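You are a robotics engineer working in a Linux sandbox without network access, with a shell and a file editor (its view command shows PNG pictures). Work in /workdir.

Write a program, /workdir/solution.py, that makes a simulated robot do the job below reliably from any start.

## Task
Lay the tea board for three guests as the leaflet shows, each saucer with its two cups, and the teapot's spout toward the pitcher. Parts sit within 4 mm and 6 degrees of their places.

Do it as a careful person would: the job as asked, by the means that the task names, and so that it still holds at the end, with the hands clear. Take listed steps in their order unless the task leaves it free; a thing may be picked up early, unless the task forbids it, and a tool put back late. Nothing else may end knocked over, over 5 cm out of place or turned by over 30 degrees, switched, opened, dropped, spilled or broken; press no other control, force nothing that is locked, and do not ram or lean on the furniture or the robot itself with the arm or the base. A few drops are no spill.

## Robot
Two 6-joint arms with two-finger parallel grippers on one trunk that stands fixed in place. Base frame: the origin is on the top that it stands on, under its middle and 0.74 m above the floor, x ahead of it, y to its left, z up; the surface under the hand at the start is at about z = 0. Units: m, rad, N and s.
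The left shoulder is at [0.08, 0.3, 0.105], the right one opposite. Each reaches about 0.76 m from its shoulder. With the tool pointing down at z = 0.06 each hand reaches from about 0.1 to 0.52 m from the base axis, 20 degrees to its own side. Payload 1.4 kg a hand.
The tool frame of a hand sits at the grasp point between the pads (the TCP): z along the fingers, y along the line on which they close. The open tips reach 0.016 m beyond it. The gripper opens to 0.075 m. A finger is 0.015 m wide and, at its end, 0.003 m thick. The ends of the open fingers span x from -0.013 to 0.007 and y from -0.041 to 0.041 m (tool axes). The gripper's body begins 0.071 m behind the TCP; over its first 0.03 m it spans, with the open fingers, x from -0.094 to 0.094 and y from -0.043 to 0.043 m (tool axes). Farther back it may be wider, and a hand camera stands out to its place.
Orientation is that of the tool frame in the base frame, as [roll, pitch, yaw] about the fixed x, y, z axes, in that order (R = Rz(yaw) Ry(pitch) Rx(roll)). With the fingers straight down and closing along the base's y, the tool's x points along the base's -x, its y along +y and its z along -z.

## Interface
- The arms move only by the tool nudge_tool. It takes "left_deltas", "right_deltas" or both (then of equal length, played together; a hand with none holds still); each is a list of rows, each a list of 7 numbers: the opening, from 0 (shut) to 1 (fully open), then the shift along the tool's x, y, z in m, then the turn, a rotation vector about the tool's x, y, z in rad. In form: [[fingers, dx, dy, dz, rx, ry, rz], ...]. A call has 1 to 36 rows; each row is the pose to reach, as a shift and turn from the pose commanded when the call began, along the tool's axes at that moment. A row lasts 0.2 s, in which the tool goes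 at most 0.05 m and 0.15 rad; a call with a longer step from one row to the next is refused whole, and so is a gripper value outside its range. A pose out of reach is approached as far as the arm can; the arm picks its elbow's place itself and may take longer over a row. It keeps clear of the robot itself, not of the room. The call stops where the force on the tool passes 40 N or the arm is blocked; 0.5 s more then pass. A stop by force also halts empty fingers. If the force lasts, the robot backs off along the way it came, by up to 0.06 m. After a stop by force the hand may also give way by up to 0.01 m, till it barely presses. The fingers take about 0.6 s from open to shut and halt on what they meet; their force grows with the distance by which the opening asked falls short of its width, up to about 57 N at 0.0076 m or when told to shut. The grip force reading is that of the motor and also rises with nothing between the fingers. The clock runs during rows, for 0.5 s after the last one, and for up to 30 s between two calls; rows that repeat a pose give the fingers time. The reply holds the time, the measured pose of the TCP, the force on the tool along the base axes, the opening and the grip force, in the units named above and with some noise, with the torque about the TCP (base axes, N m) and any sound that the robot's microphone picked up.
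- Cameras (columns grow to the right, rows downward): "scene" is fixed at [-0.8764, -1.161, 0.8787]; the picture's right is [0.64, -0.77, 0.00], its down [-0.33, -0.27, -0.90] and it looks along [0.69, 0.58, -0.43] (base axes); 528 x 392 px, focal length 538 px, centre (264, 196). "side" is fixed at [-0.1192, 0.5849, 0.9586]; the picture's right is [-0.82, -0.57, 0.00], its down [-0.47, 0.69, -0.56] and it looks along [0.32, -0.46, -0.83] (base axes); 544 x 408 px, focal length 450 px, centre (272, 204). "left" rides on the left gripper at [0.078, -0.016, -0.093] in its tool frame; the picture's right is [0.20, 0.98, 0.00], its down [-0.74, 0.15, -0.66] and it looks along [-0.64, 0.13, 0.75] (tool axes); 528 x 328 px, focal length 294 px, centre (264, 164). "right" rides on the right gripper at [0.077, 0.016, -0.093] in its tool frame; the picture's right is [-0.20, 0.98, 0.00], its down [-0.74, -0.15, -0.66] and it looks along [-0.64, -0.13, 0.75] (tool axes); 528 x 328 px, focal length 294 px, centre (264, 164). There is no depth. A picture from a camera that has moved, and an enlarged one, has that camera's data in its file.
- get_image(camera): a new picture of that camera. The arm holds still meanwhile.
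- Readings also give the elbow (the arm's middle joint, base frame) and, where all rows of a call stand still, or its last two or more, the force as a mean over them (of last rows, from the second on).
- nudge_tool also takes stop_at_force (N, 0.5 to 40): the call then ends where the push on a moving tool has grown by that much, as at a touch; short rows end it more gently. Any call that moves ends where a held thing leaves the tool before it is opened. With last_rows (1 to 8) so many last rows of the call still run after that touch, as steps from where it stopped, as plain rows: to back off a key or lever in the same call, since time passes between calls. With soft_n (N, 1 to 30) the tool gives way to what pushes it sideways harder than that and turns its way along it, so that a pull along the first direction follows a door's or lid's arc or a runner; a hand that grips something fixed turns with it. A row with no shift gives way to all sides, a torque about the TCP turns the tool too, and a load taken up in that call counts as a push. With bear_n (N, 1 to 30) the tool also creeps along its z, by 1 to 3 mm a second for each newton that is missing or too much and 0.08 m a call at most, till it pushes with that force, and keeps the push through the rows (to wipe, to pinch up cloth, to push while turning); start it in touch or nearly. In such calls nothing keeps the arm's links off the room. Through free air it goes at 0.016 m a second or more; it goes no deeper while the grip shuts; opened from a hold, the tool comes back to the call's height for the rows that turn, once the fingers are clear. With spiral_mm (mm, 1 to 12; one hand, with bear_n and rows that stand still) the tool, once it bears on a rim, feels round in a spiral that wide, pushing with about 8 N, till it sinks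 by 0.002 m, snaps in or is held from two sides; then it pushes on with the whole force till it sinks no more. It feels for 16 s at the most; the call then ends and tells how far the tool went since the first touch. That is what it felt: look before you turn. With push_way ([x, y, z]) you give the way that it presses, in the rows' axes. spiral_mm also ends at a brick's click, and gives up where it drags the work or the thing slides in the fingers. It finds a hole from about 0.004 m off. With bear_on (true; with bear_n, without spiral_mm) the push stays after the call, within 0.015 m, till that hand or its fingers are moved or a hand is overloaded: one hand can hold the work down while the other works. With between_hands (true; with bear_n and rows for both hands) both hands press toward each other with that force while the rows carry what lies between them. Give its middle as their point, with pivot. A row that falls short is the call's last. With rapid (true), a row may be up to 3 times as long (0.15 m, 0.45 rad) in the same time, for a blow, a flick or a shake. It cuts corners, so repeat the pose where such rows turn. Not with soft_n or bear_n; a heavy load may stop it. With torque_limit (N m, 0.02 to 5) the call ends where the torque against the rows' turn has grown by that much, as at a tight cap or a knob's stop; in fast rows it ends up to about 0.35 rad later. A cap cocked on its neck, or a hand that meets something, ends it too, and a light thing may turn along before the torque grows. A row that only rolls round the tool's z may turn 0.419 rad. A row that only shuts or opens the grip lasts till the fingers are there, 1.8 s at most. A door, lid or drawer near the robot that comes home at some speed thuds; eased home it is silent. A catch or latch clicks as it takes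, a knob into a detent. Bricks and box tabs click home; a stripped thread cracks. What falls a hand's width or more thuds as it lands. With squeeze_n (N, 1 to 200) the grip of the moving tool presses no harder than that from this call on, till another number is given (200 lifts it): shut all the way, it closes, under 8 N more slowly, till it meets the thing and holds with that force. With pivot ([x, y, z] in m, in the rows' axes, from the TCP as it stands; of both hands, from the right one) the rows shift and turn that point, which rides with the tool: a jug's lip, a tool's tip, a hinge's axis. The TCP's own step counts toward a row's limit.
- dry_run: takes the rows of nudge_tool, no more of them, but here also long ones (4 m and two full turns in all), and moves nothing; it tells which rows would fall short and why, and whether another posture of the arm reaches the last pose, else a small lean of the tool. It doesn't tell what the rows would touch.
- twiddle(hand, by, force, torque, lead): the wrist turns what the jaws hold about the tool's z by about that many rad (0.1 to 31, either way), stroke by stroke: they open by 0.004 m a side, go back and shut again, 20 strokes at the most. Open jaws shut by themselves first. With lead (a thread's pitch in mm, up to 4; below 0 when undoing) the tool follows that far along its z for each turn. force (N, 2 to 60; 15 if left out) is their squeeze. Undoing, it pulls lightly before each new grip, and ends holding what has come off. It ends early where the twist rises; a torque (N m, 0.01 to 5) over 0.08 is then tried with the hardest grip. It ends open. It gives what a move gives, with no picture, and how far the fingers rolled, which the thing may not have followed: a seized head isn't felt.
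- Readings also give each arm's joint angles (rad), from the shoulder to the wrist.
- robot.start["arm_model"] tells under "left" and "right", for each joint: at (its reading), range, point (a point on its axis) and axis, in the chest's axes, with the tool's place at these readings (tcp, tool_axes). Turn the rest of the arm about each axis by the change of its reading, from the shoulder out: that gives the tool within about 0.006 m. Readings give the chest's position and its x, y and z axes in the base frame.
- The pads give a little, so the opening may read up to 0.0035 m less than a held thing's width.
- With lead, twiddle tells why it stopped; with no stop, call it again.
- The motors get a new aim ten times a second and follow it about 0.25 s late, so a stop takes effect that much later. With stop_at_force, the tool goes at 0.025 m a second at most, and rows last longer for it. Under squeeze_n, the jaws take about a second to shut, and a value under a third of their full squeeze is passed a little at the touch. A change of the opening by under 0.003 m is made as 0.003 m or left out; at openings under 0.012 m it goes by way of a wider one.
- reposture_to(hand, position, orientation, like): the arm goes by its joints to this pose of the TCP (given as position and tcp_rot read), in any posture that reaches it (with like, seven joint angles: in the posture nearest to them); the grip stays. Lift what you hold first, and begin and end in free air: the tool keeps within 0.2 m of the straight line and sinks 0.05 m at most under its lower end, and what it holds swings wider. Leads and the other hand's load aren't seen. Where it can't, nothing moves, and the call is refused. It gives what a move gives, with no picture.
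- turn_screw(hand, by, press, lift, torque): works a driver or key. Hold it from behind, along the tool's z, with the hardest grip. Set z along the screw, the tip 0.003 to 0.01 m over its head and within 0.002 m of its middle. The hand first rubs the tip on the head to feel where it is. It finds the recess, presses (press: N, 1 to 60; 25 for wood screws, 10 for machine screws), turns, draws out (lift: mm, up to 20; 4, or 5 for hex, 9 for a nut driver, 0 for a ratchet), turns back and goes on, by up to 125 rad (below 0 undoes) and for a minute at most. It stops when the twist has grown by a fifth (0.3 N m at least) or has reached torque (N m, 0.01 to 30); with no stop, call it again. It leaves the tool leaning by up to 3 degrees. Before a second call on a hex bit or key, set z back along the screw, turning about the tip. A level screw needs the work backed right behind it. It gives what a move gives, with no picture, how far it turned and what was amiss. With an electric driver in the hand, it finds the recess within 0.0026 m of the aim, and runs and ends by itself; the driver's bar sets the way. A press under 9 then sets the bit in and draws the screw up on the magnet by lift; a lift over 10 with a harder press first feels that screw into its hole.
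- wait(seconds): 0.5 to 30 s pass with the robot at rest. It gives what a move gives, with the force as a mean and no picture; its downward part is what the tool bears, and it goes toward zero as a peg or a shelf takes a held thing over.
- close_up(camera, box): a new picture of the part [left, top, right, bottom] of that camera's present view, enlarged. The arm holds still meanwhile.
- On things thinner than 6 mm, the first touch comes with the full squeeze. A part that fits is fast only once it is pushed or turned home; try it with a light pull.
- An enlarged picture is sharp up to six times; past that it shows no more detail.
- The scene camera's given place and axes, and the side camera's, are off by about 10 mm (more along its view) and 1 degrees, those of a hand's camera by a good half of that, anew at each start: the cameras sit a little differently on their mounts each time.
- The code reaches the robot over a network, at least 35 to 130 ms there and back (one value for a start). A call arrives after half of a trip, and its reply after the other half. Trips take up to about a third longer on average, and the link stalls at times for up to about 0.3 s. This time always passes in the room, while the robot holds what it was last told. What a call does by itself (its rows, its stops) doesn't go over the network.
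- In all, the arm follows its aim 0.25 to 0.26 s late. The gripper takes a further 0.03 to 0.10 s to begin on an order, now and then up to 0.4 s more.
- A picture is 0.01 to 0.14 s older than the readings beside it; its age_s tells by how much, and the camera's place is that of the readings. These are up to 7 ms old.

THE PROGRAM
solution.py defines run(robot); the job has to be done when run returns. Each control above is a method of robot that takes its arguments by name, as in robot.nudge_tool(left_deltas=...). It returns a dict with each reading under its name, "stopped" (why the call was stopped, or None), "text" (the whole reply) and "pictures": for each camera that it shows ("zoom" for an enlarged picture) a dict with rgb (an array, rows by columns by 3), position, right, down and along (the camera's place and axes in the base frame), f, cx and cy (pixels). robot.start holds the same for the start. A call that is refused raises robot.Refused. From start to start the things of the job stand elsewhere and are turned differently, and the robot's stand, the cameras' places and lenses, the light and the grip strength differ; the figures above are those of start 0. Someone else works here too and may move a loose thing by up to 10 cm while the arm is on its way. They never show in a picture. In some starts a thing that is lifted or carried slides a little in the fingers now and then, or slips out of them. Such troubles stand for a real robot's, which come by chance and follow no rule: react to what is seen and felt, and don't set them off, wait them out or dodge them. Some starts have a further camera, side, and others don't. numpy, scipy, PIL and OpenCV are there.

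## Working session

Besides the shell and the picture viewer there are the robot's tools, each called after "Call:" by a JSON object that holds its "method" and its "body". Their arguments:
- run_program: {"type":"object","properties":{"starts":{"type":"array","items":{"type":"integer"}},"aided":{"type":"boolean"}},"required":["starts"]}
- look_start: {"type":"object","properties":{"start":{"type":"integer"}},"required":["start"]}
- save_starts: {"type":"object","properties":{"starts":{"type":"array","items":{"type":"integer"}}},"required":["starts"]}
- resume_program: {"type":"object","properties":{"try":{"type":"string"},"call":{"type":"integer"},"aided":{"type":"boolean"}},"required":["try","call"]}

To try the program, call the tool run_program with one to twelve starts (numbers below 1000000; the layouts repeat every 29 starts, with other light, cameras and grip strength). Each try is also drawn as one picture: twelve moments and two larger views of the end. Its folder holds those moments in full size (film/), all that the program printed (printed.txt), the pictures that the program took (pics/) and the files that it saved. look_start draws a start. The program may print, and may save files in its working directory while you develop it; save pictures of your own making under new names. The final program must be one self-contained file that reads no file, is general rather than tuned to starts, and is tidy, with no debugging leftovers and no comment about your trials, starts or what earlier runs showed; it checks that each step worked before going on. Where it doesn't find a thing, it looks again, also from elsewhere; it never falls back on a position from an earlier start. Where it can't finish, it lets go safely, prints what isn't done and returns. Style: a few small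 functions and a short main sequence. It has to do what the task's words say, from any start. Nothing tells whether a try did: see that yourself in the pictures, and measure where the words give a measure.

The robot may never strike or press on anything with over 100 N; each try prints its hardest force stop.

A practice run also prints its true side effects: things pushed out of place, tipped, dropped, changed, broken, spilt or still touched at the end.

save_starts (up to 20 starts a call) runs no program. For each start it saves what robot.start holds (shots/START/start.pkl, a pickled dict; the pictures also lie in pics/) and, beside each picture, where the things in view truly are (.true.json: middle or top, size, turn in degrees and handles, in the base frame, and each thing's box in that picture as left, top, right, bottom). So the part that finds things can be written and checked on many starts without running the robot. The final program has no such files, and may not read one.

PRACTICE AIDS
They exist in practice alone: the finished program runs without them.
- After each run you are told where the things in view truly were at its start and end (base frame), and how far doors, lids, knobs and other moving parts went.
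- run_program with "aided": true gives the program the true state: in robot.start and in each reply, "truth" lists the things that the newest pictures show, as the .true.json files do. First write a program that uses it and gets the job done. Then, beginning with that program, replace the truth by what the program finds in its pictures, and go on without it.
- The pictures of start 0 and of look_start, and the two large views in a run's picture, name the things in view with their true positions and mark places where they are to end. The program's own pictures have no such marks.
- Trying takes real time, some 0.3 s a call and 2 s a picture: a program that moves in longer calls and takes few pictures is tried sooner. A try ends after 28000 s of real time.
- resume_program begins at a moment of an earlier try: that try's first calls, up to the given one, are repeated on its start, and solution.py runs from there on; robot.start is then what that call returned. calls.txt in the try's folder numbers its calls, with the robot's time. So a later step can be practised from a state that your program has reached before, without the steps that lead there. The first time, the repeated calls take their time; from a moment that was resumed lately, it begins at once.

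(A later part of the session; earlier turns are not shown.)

```bash
cd /workdir/dev; cat src/p9*
```

```text
# ---------------------------------------------------------------- the job

AIM_TO_TAKE = np.array([2 * MM, 2 * MM, 2 * MM, 2 * DEG, 2 * DEG, 2 * DEG])
AIM_TO_PUT = np.array([0.9 * MM, 0.9 * MM, 2.5 * MM, 1 * DEG, 1 * DEG, 0.8 * DEG])
PATIENCE = 32
TRIES_TO_ENTER = np.array([(0, 0), (0, 0), (1, 1), (-1, -1), (1, -1), (-1, 1)]) * 1.5 * MM


def mirrored(arm, posture):
    return np.array(posture) * [arm.sign, 1, 1, 1, arm.sign, arm.sign]


class Job:
    """The steps of the job. One arm works at a time, while the other is parked."""

    def __init__(self, robot):
        self.robot, self.world = robot, World()
        self.arms = [Arm(robot, self.world.filter, side) for side in ("left", "right")]
        self.board, *self.parts = self.world.things.values()
        self.busy, self.cameras = None, []

    def travel(self, arm, posture):
        """Takes an arm to a posture, with the other one out of its way."""
        if self.busy not in (None, arm):
            self.park()
        self.busy = arm
        arm.follow(*plan_route(self.world, arm, posture))

    def park(self):
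        if self.busy:
            self.travel(self.busy, mirrored(self.busy, PARK))
        self.busy = None

    def look(self, arm, *watched, anew=False, closely=False):
        """Refines what is near by new pictures. Fails if a watched thing, or one on the table, is not there."""
        views = [arm.look()]
        if closely:
            views += [camera.close_up(watched[0].middle, 0.1, self.arms) for camera in self.cameras]
        seen = {thing: self.world.track(views, thing, anew and thing in watched)
                for thing in self.world.near(arm.pose[:3, 3], watched)}
        for thing in seen:
            missed = seen[thing] is False and not any(seen[other] for other in seen if other.parent is thing)
            if missed and thing.held:
                raise Failed(f"the {thing.name} has shifted in the fingers")
            if missed and (thing in watched or thing.parent is None):
                thing.lose()
                self.world.find([thing], views[:1], 0.45)
                if not arm.load or thing in watched:
                    raise Failed(f"the {thing.name} is not where it was")

    def survey(self):
        """Sweeps both cameras over the table and finds the board, the leaflet and the parts."""
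        world, views = self.world, []
        for arm in self.arms:
            world.check_fingers(arm)
            for posture in SCAN:
                arm.follow(mirrored(arm, posture))
                views.append(arm.look())
            arm.opening, arm.camera.table_hue = 1.0, table_hue(views[-len(SCAN):])
        world.find([self.board], views)
        if not self.board.known:
            self.search(self.board)
        world.find_leaflet(views)
        for least in (0.55, 0.25):
            world.find([part for part in self.parts if not part.known], views, least)

    def enlist_cameras(self):
        """Locates the room's cameras by the board. Those that show it well give a second sight of each seat."""
        for name in sorted(self.robot.start["pictures"].keys() & {"scene", "side"}):
            camera = Camera(self.world.filter, self.robot, name, np.r_[0.008, 0.008, 0.02, [0.8 * DEG] * 3])
            views = (camera.close_up(self.board.middle, reach, self.arms) for reach in (0.5, 0.2))
            if all(self.world.refine([view], self.board)[view][1] > 0.55 for view in views):
                self.cameras.append(camera)
        note("cameras", self.cameras)

    def views_of(self, point, sides):
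        """Pictures of a point from several sides, taken as they are asked for."""
        for arm, posture in lookouts(self.world, self.arms, point)[:sides]:
            self.travel(arm, posture)
            yield arm.look()

    def search(self, thing):
        """Looks for a thing from where it last was outward, and from three sides wherever there is a clue to it."""
        world, middle = self.world, self.board.pose[:3, 3]
        last = middle if thing.seen_at is None else thing.seen_at[:3, 3]
        sweep = [np.array([x, middle[1] + y, 0]) for y in np.arange(-0.6, 0.7, 0.2) for x in (0.15, 0.37, 0.6)]
        sweep.sort(key=lambda point: np.linalg.norm(point - last))
        aims = [(last, 3, 0.08)] + [(point, 1, 0) for point in sweep] + [(point, 2, np.inf) for point in sweep]
        followed = []
        while aims and not thing.known:
            (point, sides, reach), views = aims.pop(0), []
            for view in self.views_of(point * [1, 1, 0], sides):
                views.append(view)
                if world.find_seated(thing, view):
                    return
            clues = world.clues(thing, views) if views else []
            if near := [clue for clue in clues if not is_apart(clue, [point], reach)]:
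                world.identify(thing, views, near)
            aims[:0] = [(clue, 3, 0.08) for clue in clues if is_apart(clue, followed + near, 0.05)]
            followed += clues
        if not thing.known:
            raise Missing(f"the {thing.name} is not to be seen")

    def approach(self, arm, thing, pose, gap):
        """Brings the hand to a pose on a thing, and looks at the thing twice on the way."""
        arm.opening = gap / FULL_GAP
        arm.tried.append(thing.pose @ pose)
        self.travel(arm, arm.joints(standoff(thing.pose @ pose)))
        self.look(arm, thing, anew=True)
        relief = surroundings(self.world, thing) if gap else Relief(self.world.solids(but=thing))
        off = length(step_of(inv(arm.pose) @ standoff(thing.pose @ pose)))
        if off > 0.7 or effort(arm, thing.pose @ pose, gap, thing.way_up, relief) == np.inf:
            raise Failed(f"the {thing.name} has to be taken in another way")
        if off > 0.15:
            arm.glide(standoff(thing.pose @ pose))
        try:
            arm.glide(standoff(thing.pose @ pose, 0.4))
            self.look(arm, thing)
            arm.glide(thing.pose @ pose, 0.3)
            arm.creep(thing.pose @ pose, PINCH, AIM_TO_TAKE, 3)
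            note("grasp", arm, thing, pose)
            if np.linalg.norm(arm.miss(thing.pose @ pose, PINCH)[:3]) > 4 * MM:
                raise Failed(f"the fingers can't get at the {thing.name}")
        except Failed:
            arm.withdraw()
            raise

    def take(self, thing, move):
        """Picks a thing up."""
        arm, kind, lift = move.arm, move.kind or thing.kind, thing.way_up
        self.approach(arm, thing, move.pick, kind.open_gap)
        arm.grip(0, kind.squeeze)
        if abs(arm.gap - (kind.width - 1) * MM) > 5 * MM:
            arm.grip(kind.open_gap)
            arm.withdraw()
            thing.lose()
            raise Failed(f"the fingers missed the {thing.name}")
        arm.load, arm.held_gap = thing, arm.gap
        thing.hold(arm.hand, move.level, move.grip)
        arm.glide(shift(z=lift) @ arm.pose)

    def drag(self, thing, arm, press, way):
        """Drags a thing over the table to where it can be taken."""
        self.approach(arm, thing, inv(thing.pose) @ shift(z=6 * MM) @ thing.pose @ press, 0)
        hand = shift(z=-3.5 * MM) @ thing.pose @ press
        arm.glide(hand, 0.2)
        arm.glide(way @ hand, 0.25)
        arm.glide(shift(z=0.02) @ arm.pose)
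        thing.local = way @ thing.local
        thing.lose()

    def put(self, arm):
        """Sets the held thing into its seat."""
        thing = arm.load
        rim, drop = thing.kind.depth * MM, thing.kind.drop * MM

        def hand(height, aside=(0, 0)):
            return shift(*aside, height) @ thing.target @ inv(thing.local)

        arm.tried.append(hand(drop))
        self.travel(arm, arm.joints(hand(rim + 0.015)))
        self.look(arm, thing, thing.support, anew=True, closely=True)
        if effort(arm, hand(drop), thing.kind.free_gap, 0, Relief(self.world.solids(but=thing)), below=-MM) == np.inf:
            raise Failed(f"the {thing.name} has slid too far in the fingers")
        if length(step_of(inv(arm.pose) @ hand(rim + 0.015))) > 1.5:
            self.travel(arm, arm.joints(hand(rim + 0.015)))
        for aside in TRIES_TO_ENTER:
            arm.glide(hand(rim + 0.004, aside))
            self.look(arm, thing, thing.support, closely=True)
            arm.creep(hand(rim + 0.003, aside), thing.local, AIM_TO_PUT, 5)
            note("lower", arm, thing, hand(0))
            if arm.lower(hand(rim - 4.5 * MM, aside), thing.local, wriggle=True):
                for height in (*np.arange(rim - 0.01, drop + 0.003, -0.014), drop - 1 * MM):
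                    if not arm.lower(shift(z=-arm.miss(hand(height), thing.local)[2]) @ arm.pose, thing.local):
                        break
            self.look(arm, thing, thing.support, closely=True)
            note("down", arm, thing, hand(drop))
            if thing.fits(1.2, drop):
                return self.let_go(arm, thing.support)
            arm.glide(shift(z=0.004 - arm.miss(hand(rim), thing.local)[2]) @ arm.pose)
        raise Failed(f"the {thing.name} does not go into its seat")

    def put_aside(self, arm, spot):
        """Sets the held thing down on the table."""
        thing = arm.load
        self.travel(arm, arm.joints(shift(z=0.02) @ spot @ inv(thing.local)))
        with suppress(Failed):
            self.look(arm, thing)
        arm.glide(shift(z=0.005) @ spot @ inv(thing.local))
        arm.glide(shift(z=-1 * MM) @ spot @ inv(thing.local), 0.2)
        self.let_go(arm, None)

    def let_go(self, arm, support):
        """Opens the fingers, draws the hand back and looks at what it has set down."""
        thing, arm.load = arm.load, None
        arm.assume(arm.q)
        thing.release(support)
        arm.grip(max(thing.kind.free_gap, arm.held_gap + 12 * MM))
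        arm.withdraw()
        self.look(arm, thing, anew=True, closely=bool(support))
        note("placed", arm, thing)

    def free_hand(self):
        """Sets down what a failed step has left in the hand, or takes a shut hand up."""
        arm = self.busy
        if arm and arm.load:
            self.put_aside(arm, nearest_spot(self.world, arm))
        elif arm and arm.opening == 0:
            arm.withdraw()
            arm.grip(FULL_GAP)

    def carry(self, thing, move):
        """Makes a move. What had toppled is then looked at afresh."""
        toppled = thing.toppled
        self.take(thing, move)
        if move.spot is None:
            return self.put(move.arm)
        self.put_aside(move.arm, move.spot)
        if toppled:
            thing.lose()

    def advance(self, part, in_turn):
        """Does the next thing that brings a part nearer to its seat, where it goes only in its turn."""
        world, arms = self.world, self.arms
        thing = world.top_of(part)
        move = plan_move(world, arms, thing, aside=thing is not part or not in_turn)
        if move.cost == np.inf and (drag := plan_drag(world, arms, thing)):
            return self.drag(thing, *drag)
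        if move.cost == np.inf:
            thing = world.neighbour(thing)
            move = plan_move(world, arms, thing, aside=True)
        if move.cost == np.inf:
            thing.lose()
            raise Failed(f"no hand can take the {thing.name}")
        self.carry(thing, move)

    def step(self):
        """Works on the first part that is not in place, or on one that has fallen."""
        self.free_hand()
        for thing in self.world.things.values():
            if not thing.known:
                self.search(thing)
        waiting = [part for part in self.parts if not part.placed]
        part = next((part for part in waiting if part.fallen), waiting[0])
        if not part.is_seated():
            self.advance(part, in_turn=part is waiting[0])
        part.placed = part.is_seated()

    def lay(self):
        """Brings the parts to their seats in order, and tries again where a step fails."""
        best, setbacks, trouble = 0, 0, "a part does not sit right"
        while (done := sum(part.placed for part in self.parts)) < len(self.parts):
            if done > best:
                best, setbacks = done, 0
                for arm in self.arms:
                    arm.tried.clear()
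            if (setbacks := setbacks + 1) > PATIENCE:
                raise Failed(f"gave up: {trouble}")
            try:
                self.step()
            except Missing:
                raise
            except Failed as failure:
                trouble = failure
                note("trouble", trouble)

    def overviews(self):
        """Pictures of both halves of the board, by the hands' cameras and by the room's."""
        halves = moved(self.board.pose, np.array([[0, 0.09, 0.04], [0, -0.09, 0.04]]))
        for half in halves:
            yield from self.views_of(half, 3)
        self.park()
        for camera, half in product(self.cameras, halves):
            yield camera.close_up(half, 0.13, self.arms)

    def inspect(self):
        """Looks over the laid board. A part is lost if most views show it out of its place."""
        votes = dict.fromkeys(self.parts, 0)
        for view in self.overviews():
            self.world.track([view], self.board)
            for part in self.parts:
                part.placed = False
                seen = self.world.track([view], part)
                good = seen and part.is_seated(allowance=1.3)
                note("vote", part, seen, good)
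                votes[part] += 0 if seen is None else 1 if good else -1
                if not part.is_seated():
                    part.bed()
                part.placed = True
        for part in self.parts:
            if votes[part] < 0:
                part.lose()
        note("inspected", self, votes)

    def finish(self):
        """Lets go of anything that is still held, takes the hands clear and tells what is left."""
        with suppress(Failed):
            self.free_hand()
        with suppress(Failed):
            if self.busy and self.busy.load:
                self.busy.glide(shift(z=-0.3) @ self.busy.pose, stop_at_force=12)
                self.let_go(self.busy, None)
        with suppress(Failed):
            self.park()
        left = [part.name for part in self.parts if not part.placed]
        print("Not in place: " + ", ".join(left) if left else "The tea board is laid.")


def run(robot):
    job = Job(robot)
    try:
        job.survey()
        job.enlist_cameras()
        for _ in range(3):
            job.lay()
            job.inspect()
            if all(part.placed for part in job.parts):
                break
    except Failed as trouble:
        print("Stopped:", trouble)
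    job.finish()
```

```bash
cd /workdir/dev; cat src/p8*
```

```text
# ---------------------------------------------------------------- planning

SCAN = ([[(turn + 22) * DEG, 0, 0, 1.4, -0.7, -1.57] for turn in (85, 46, 7, -32, -70)]
        + [[(turn - 22) * DEG, 0, 0, 1.4, 0.7, 1.57] for turn in (-45, -9, 27, 63, 99)])
PARK = SCAN[-1]
ROBOT_ZONES = np.array([(0.06, 0.3, 0.08, 0.17), (0.06, -0.3, 0.08, 0.17), (0, 0, 0.1, 0.135)])


class Relief:
    """The obstacles' heights over the table, widened by each of several margins."""
    CELL, CORNER, SIZE = 2.5 * MM, np.array([-0.4, -1.1]), np.array([560, 880])
    MARGINS = np.array([0.3, 1, 2, 3, 4, 6, 8])

    def __init__(self, solids):
        layers = []
        for cloud in (moved(pose, cloud) for shape, pose in solids for cloud in shape.clouds):
            cells = np.round((cloud[:, :2] - self.CORNER) / self.CELL * 16).astype(np.int32)
            levels = np.linspace(cloud[:, 2].min(), cloud[:, 2].max(), int(np.ptp(cloud[:, 2]) / (3 * MM)) + 2)
            layers += [(top, cv2.convexHull(cells[cloud[:, 2] >= level])) for level, top in zip(levels, levels[1:])]
        self.heights = np.zeros(self.SIZE[::-1], np.float32)
        for top, outline in sorted(layers, key=lambda layer: layer[0]):
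            cv2.fillConvexPoly(self.heights, outline, top, shift=4)
        discs = (np.hypot(*np.mgrid[-8:9, -8:9]) <= r + 0.3 for r in self.MARGINS)
        self.widened = np.dstack([cv2.dilate(self.heights, disc.astype(np.uint8)) for disc in discs])

    def cells(self, points):
        cells = np.clip(((points[..., :2] - self.CORNER) / self.CELL + 0.5).astype(int), 0, self.SIZE - 1)
        return cells[..., 1], cells[..., 0]

    def room(self, clouds, below, arm=None):
        """How far each cloud of points is to the side of whatever comes within `below` of its height."""
        clear = (clouds[..., 2:] - below > self.widened[self.cells(clouds)]).all(-2)
        if arm:
            parked = shift(0.06, -0.3 * arm.sign) @ spin(Z_AXIS, -arm.sign * PARK[0])
            clear &= PARKED_ARM.distance(moved(inv(parked), clouds[..., ::7, :])).min(-1)[..., None] > self.MARGINS * self.CELL
        return (clear * self.MARGINS).max(-1) * self.CELL


def ways_out(arm, posture):
    """Postures above a posture, and above and nearer to the arm's foot."""
    hand = arm.links(posture)[6]
    inward = arm.base[:2, 3] - hand[:2, 3]
    inward -= unit(inward) * min(np.linalg.norm(inward), 0.3)
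    up = np.maximum(np.arange(0.1, 0.33, 0.04) - hand[2, 3], 0.02)
    hands = [shift(*share * inward, up) @ hand for share in (0, 0.25, 1)] + [standoff(hand)[None]]
    folded = [[posture[0], -0.2, -0.2, 1.4, 0, posture[5]]]
    return np.clip(np.vstack([arm.joints(np.vstack(hands)), folded]), LIMITS[0] + 0.03, LIMITS[1] - 0.03)


def plan_route(world, arm, goal):
    """Postures that lead the arm and its load over everything to the goal posture."""
    relief, body = Relief(world.solids(but=arm.load)), arm.body(max(arm.gap, arm.opening * FULL_GAP))
    if arm.load:
        body = np.vstack([body, moved(arm.load.local, arm.load.shape.skin)])
    postures = np.vstack([arm.q, goal, ways_out(arm, arm.q), ways_out(arm, goal)])
    hands = arm.links(postures)[:, 6, :3, 3]
    costs = 0.15 + np.abs(postures - postures[:, None]).max(-1) + 2 * np.linalg.norm(hands - hands[:, None], axis=-1)

    def tolls(i, j):
        """What a leg costs for each margin from things and table that it doesn't keep; less is asked near the ends."""
        q = np.linspace(postures[i], postures[j], int(np.abs(postures[i] - postures[j]).max() / 0.04) + 4)
        cloud, away = arm.cloud(q, body), arm.links(q)[:, 6, :3, 3] - hands[:2, None]
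        for margin, toll in ((0.02, 2), (0.012, 4), (0.006, 8), (0.0025, 30)):
            margins = np.minimum(0.3 * np.linalg.norm(away, axis=-1).min(0), margin)
            floor = np.minimum(2 * np.linalg.norm(away[..., :2], axis=-1).min(0), 0.005 + 4 * margin) - 3 * MM
            tight = (relief.room(cloud, margins[:, None, None], arm) < margins - 2 * MM) | (cloud[..., 2].min(1) < floor)
            if not tight.any():
                return
            yield toll * (1 + tight.sum() / 10)

    checked = set()
    while True:
        route, onward = [0], dijkstra(costs, indices=1, return_predecessors=True)[1]
        while route[-1] != 1:
            route.append(onward[route[-1]])
        leg = next((leg for leg in zip(route, route[1:]) if leg not in checked), None)
        if leg is None:
            note("route", arm, route, tolls)
            return postures[route[1:]]
        checked |= {leg, leg[::-1]}
        costs[leg] = costs[leg[::-1]] = costs[leg] + sum(tolls(*leg))


def lookouts(world, arms, point):
    """Postures that have a point in the middle of a camera's picture, from different sides: (arm, posture)."""
    relief, options = Relief(world.solids()), []
    turns, tilts = np.arange(0, 360, 20)[:, None] * DEG, np.arange(-20, 51, 10) * DEG
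    for arm in arms:
        aims = shift(*point) @ spin(Z_AXIS, turns) @ spin(Y_AXIS, np.pi - tilts)
        postures = arm.joints(aims @ shift(*-(arm.camera.local @ shift(z=0.3))[:3, 3]))
        for i, j in np.argwhere((leeway(postures) > 0.05) & (arm.sign * postures[..., 0] > -1.2)):
            if relief.room(arm.cloud(postures[i, j], arm.body(FULL_GAP)), 0.03, arm) > 0.019:
                options.append((tilts[j] + 0.02 / leeway(postures[i, j]), turns[i, 0], arm, postures[i, j]))
    chosen = []
    for _, turn, arm, posture in sorted(options, key=lambda option: option[0]):
        if all(np.cos(turn - other) < 0.7 for other, *_ in chosen):
            chosen.append((turn, arm, posture))
    return [option[1:] for option in chosen]


def effort(arm, hands, gap, lift, relief, most=2000, below=0.5 * MM):
    """How awkward each of the hand's poses is, with its ways in and out; infinite where it can't be had."""
    ways = np.stack([hands, standoff(hands, 0.4), standoff(hands), shift(z=lift) @ hands]).reshape(4, -1, 4, 4)
    near = np.flatnonzero(leeway(arm.joints(ways[0])) > 0.005)
    postures = arm.joints(ways[:, near])
    slack = leeway(postures).min(0)
    tilt, across = np.arccos(-ways[0, near, 2, 2].clip(-1, 1)), np.maximum(-arm.sign * postures[0, :, 0] - 0.8, 0)
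    palms = moved(ways[:, near], np.array([[0, 0, -0.09]]))
    cramp = np.max(ROBOT_ZONES[:, 3] - np.linalg.norm(palms - ROBOT_ZONES[:, :3], axis=-1), (0, 2), initial=0)
    strain = 0.02 / np.maximum(slack, 1e-9) + 0.4 * tilt ** 2 + across + 100 * cramp
    for tried in arm.tried:
        strain += 0.8 * np.exp(-np.sum(((ways[0, near] - tried) / [0.6, 0.6, 0.6, 0.04]) ** 2, (1, 2)))
    cost, body = np.full(ways.shape[1], np.inf), arm.body(gap)
    for k in np.argsort(strain)[:min(most, np.sum(slack > 0.005))]:
        room = relief.room(arm.cloud(postures[:3, k], body), below, arm).min()
        cost[near[k]] = strain[k] + 2.5 * MM / room if room else np.inf
    return cost.reshape(hands.shape[:-2])


@dataclass
class Move:
    """An arm takes a thing at `pick` and sets it down, held at `grip`, on its seat or else at `spot`."""
    cost: float
    arm: Arm
    pick: np.ndarray
    level: np.ndarray
    grip: np.ndarray
    spot: np.ndarray = None
    kind: Kind = None


def best_move(arm, picks, first, grips, last, spot=None):
    """The easiest move, from the efforts of the grips at both of its ends."""
    costs = first.min(0) + last.min(0)
    k = costs.argmin()
    i, j = first[:, k].argmin(), last[:, k].argmin()
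    return Move(costs[k], arm, picks[i, k], grips[i % len(grips), k], grips[j, k], spot)


def room_at(thing, poses, relief):
    """How far the thing would be from everything else at each of these poses."""
    return relief.room(moved(poses, thinned(thing.shape.skin, 12 * MM)) * [1, 1, 0], -0.1 * MM)


def free_spots(world, thing, relief, attitude):
    """Poses, in random order, in which the thing can be set down on bare table, well away from its edges."""
    x, y, yaw = np.random.default_rng(0).uniform([0.12, -0.4, 0], [0.52, 0.4, 2 * np.pi], (3000, 3)).T
    spots = flat(x, y, 0, yaw) @ attitude
    return spots[(room_at(thing, spots, relief) > 0.014) & (np.abs(y - world.things["board"].pose[1, 3]) < 0.55)]


def nearest_spot(world, arm):
    """A spot on the table where an arm can easily set down what it holds."""
    thing, relief = arm.load, Relief(world.solids(but=arm.load))
    rest, gap = thing.kind.rest, thing.kind.free_gap
    thing.turn(min(thing.kind.alike, key=lambda turn: (rest @ inv(thing.local @ turn))[2, 2]))
    lowest = moved(rest @ inv(thing.local), arm.body(gap))[:, 2].min()
    spots = shift(z=max(-lowest, 0)) @ free_spots(world, thing, relief, rest)
    costs = effort(arm, shift(z=4 * MM) @ spots @ inv(thing.local), gap, 0.02, relief, most=300)
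    if not np.isfinite(costs).any():
        raise Failed(f"there is no room for the {thing.name}")
    return spots[np.argmin(costs + 2 * np.linalg.norm(spots[:, :3, 3] - thing.middle, axis=1))]


def surroundings(world, thing):
    """What the open hand keeps clear of as it takes a thing: the thing too, unless its head overhangs the fingers."""
    itself = [] if thing.kind.stick and thing.parent else [(thing.shape, shift(z=2 * MM) @ thing.pose)]
    return Relief(world.solids(but=thing) + itself)


def plan_move(world, arms, thing, aside=False):
    """The move that takes the thing to its seat or, failing that, to a spot from where one does."""
    if thing.toppled:
        return plan_righting(world, arms, thing)
    kind, relief, around = thing.kind, Relief(world.solids(but=thing)), surroundings(world, thing)
    grips, _ = kind.grips()
    picks, drawbacks = kind.grips((0, -0.5, 0.5, -1, 1) if kind.lean else (0,))
    here = {arm: effort(arm, thing.pose @ picks, kind.open_gap, thing.way_up, around) + drawbacks for arm in arms}
    there = {arm: effort(arm, shift(z=kind.drop * MM) @ thing.target @ grips, kind.free_gap, 0.055, relief)
             for arm in arms}
    best = min((best_move(arm, picks, here[arm], grips, there[arm]) for arm in arms), key=lambda move: move.cost)
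    best.cost = np.inf if aside else best.cost

    def leg(spot, ends):
        """The easiest move between a spot and the place where the grips have the efforts `ends`."""
        moves = []
        for arm in arms:
            some = np.argsort(ends[arm].min(0))[:min(12, np.isfinite(ends[arm].min(0)).sum())]
            costs = effort(arm, spot @ grips[:, some], kind.free_gap, 0.02, relief, most=6)
            if np.isfinite(costs).any():
                moves.append(best_move(arm, picks[:, some], ends[arm][:, some], grips[:, some], costs, spot))
        return min(moves, key=lambda move: move.cost, default=None)

    least = sum(min(costs.min() for costs in ends.values()) for ends in (here, there)) + 1.6
    for spot in free_spots(world, thing, relief, kind.rest)[:400] if best.cost > least else []:
        second = leg(spot, there)
        first = second and second.cost + 1 < best.cost and leg(spot, here)
        if first and first.cost + second.cost + 0.6 < best.cost:
            best, first.cost = first, first.cost + second.cost + 0.6
        if best.cost < least + 0.3:
            break
    note("plan", thing, here, there, best)
    return best


def plan_righting(world, arms, thing):
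    """The move that stands a toppled thing up, lets it fall to its feet, or lays it where it can be stood up."""
    relief, around, moves = Relief(world.solids(but=thing)), surroundings(world, thing), [Move(np.inf, *[None] * 4)]
    clasps = thing.kind.clasps(thing.shape)
    steep = np.vstack([grips[(thing.kind.rest @ grips)[:, 2, 2] < -0.6] for _, grips in clasps])
    axis, angle = unit(np.cross(thing.up, [0, 0, 1])), np.arccos(thing.up[2])
    for tilt, height in ((0, 0), (0.4 * angle, 0.018) if thing.kind.stick else (min(angle, np.pi / 2), 0)):
        attitude = pose_of(np.r_[0, 0, 0, (angle - tilt) * axis]) @ shift(*-thing.middle) @ thing.pose
        attitude[2, 3] += height - moved(attitude, np.vstack(thing.shape.lumps))[:, 2].min()
        spots = free_spots(world, thing, relief, attitude)[:80]
        later = np.array([min(effort(arm, spot @ steep, FULL_GAP, 0.02, relief, most=3).min() for arm in arms)
                          if tilt and not height else 0.0 for spot in spots])
        good = later < later.min(initial=np.inf) + 0.4
        spots, later = spots[good], later[good]
        for arm, (kind, grips) in product(arms, clasps):
            picks = effort(arm, thing.pose @ grips, kind.open_gap, thing.way_up, around)
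            picks += 3 * np.abs((thing.pose @ grips)[:, 2, 1])
            for k in np.argsort(picks)[:min(30, np.isfinite(picks).sum() * len(spots))]:
                costs = picks[k] + later + effort(arm, spots @ grips[k], kind.free_gap, 0.02, relief, most=4)
                moves.append(Move(costs.min() + 3.5 * (tilt > 0), arm, *[grips[k]] * 3, spots[costs.argmin()], kind))
    best = min(moves, key=lambda move: move.cost)
    note("righting", thing, best)
    return best


def plan_drag(world, arms, thing):
    """How shut fingertips, pressed onto a thing, drag it to where it is easily taken: (arm, press, way), if they can."""
    kind, relief, best = thing.kind, Relief(world.solids(but=thing)), (np.inf, None)
    if thing.parent or thing.fallen or not kind.hollows:
        return None
    presses, grips = kind.presses(), kind.grips()[0]
    presses = presses[thing.shape.distance(moved(presses, thinned(arms[0].body(0), 4 * MM))).min(-1) > 0]
    at_start = {arm: effort(arm, thing.pose @ presses, 0, 0.02, relief) for arm in arms}
    for turn, far in product(np.arange(0, 360, 20) * DEG, (0.03, 0.06, 0.09)):
        way = shift(*np.outer([np.cos(turn), np.sin(turn)], np.linspace(0, far, 5))) @ thing.pose
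        room = room_at(thing, way, relief)
        if room.min() < min(room[0], 0.005) or room[-1] < 0.007 or way[-1, 0, 3] < 0.12:
            continue
        taking = min(effort(arm, way[-1] @ grips, kind.open_gap, 0.02, relief, most=60).min() for arm in arms)
        for arm in arms:
            some = np.argsort(at_start[arm])[:20]
            costs = np.max([at_start[arm][some], *effort(arm, way[[2, 4], None] @ presses[some], 0, 0.02, relief)], 0)
            option = costs.min() + taking + 3 * far, (arm, presses[some[costs.argmin()]], way[-1] @ inv(way[0]))
            best = min(best, option, key=lambda option: option[0])
    note("drag", thing, best)
    return best[1]
```

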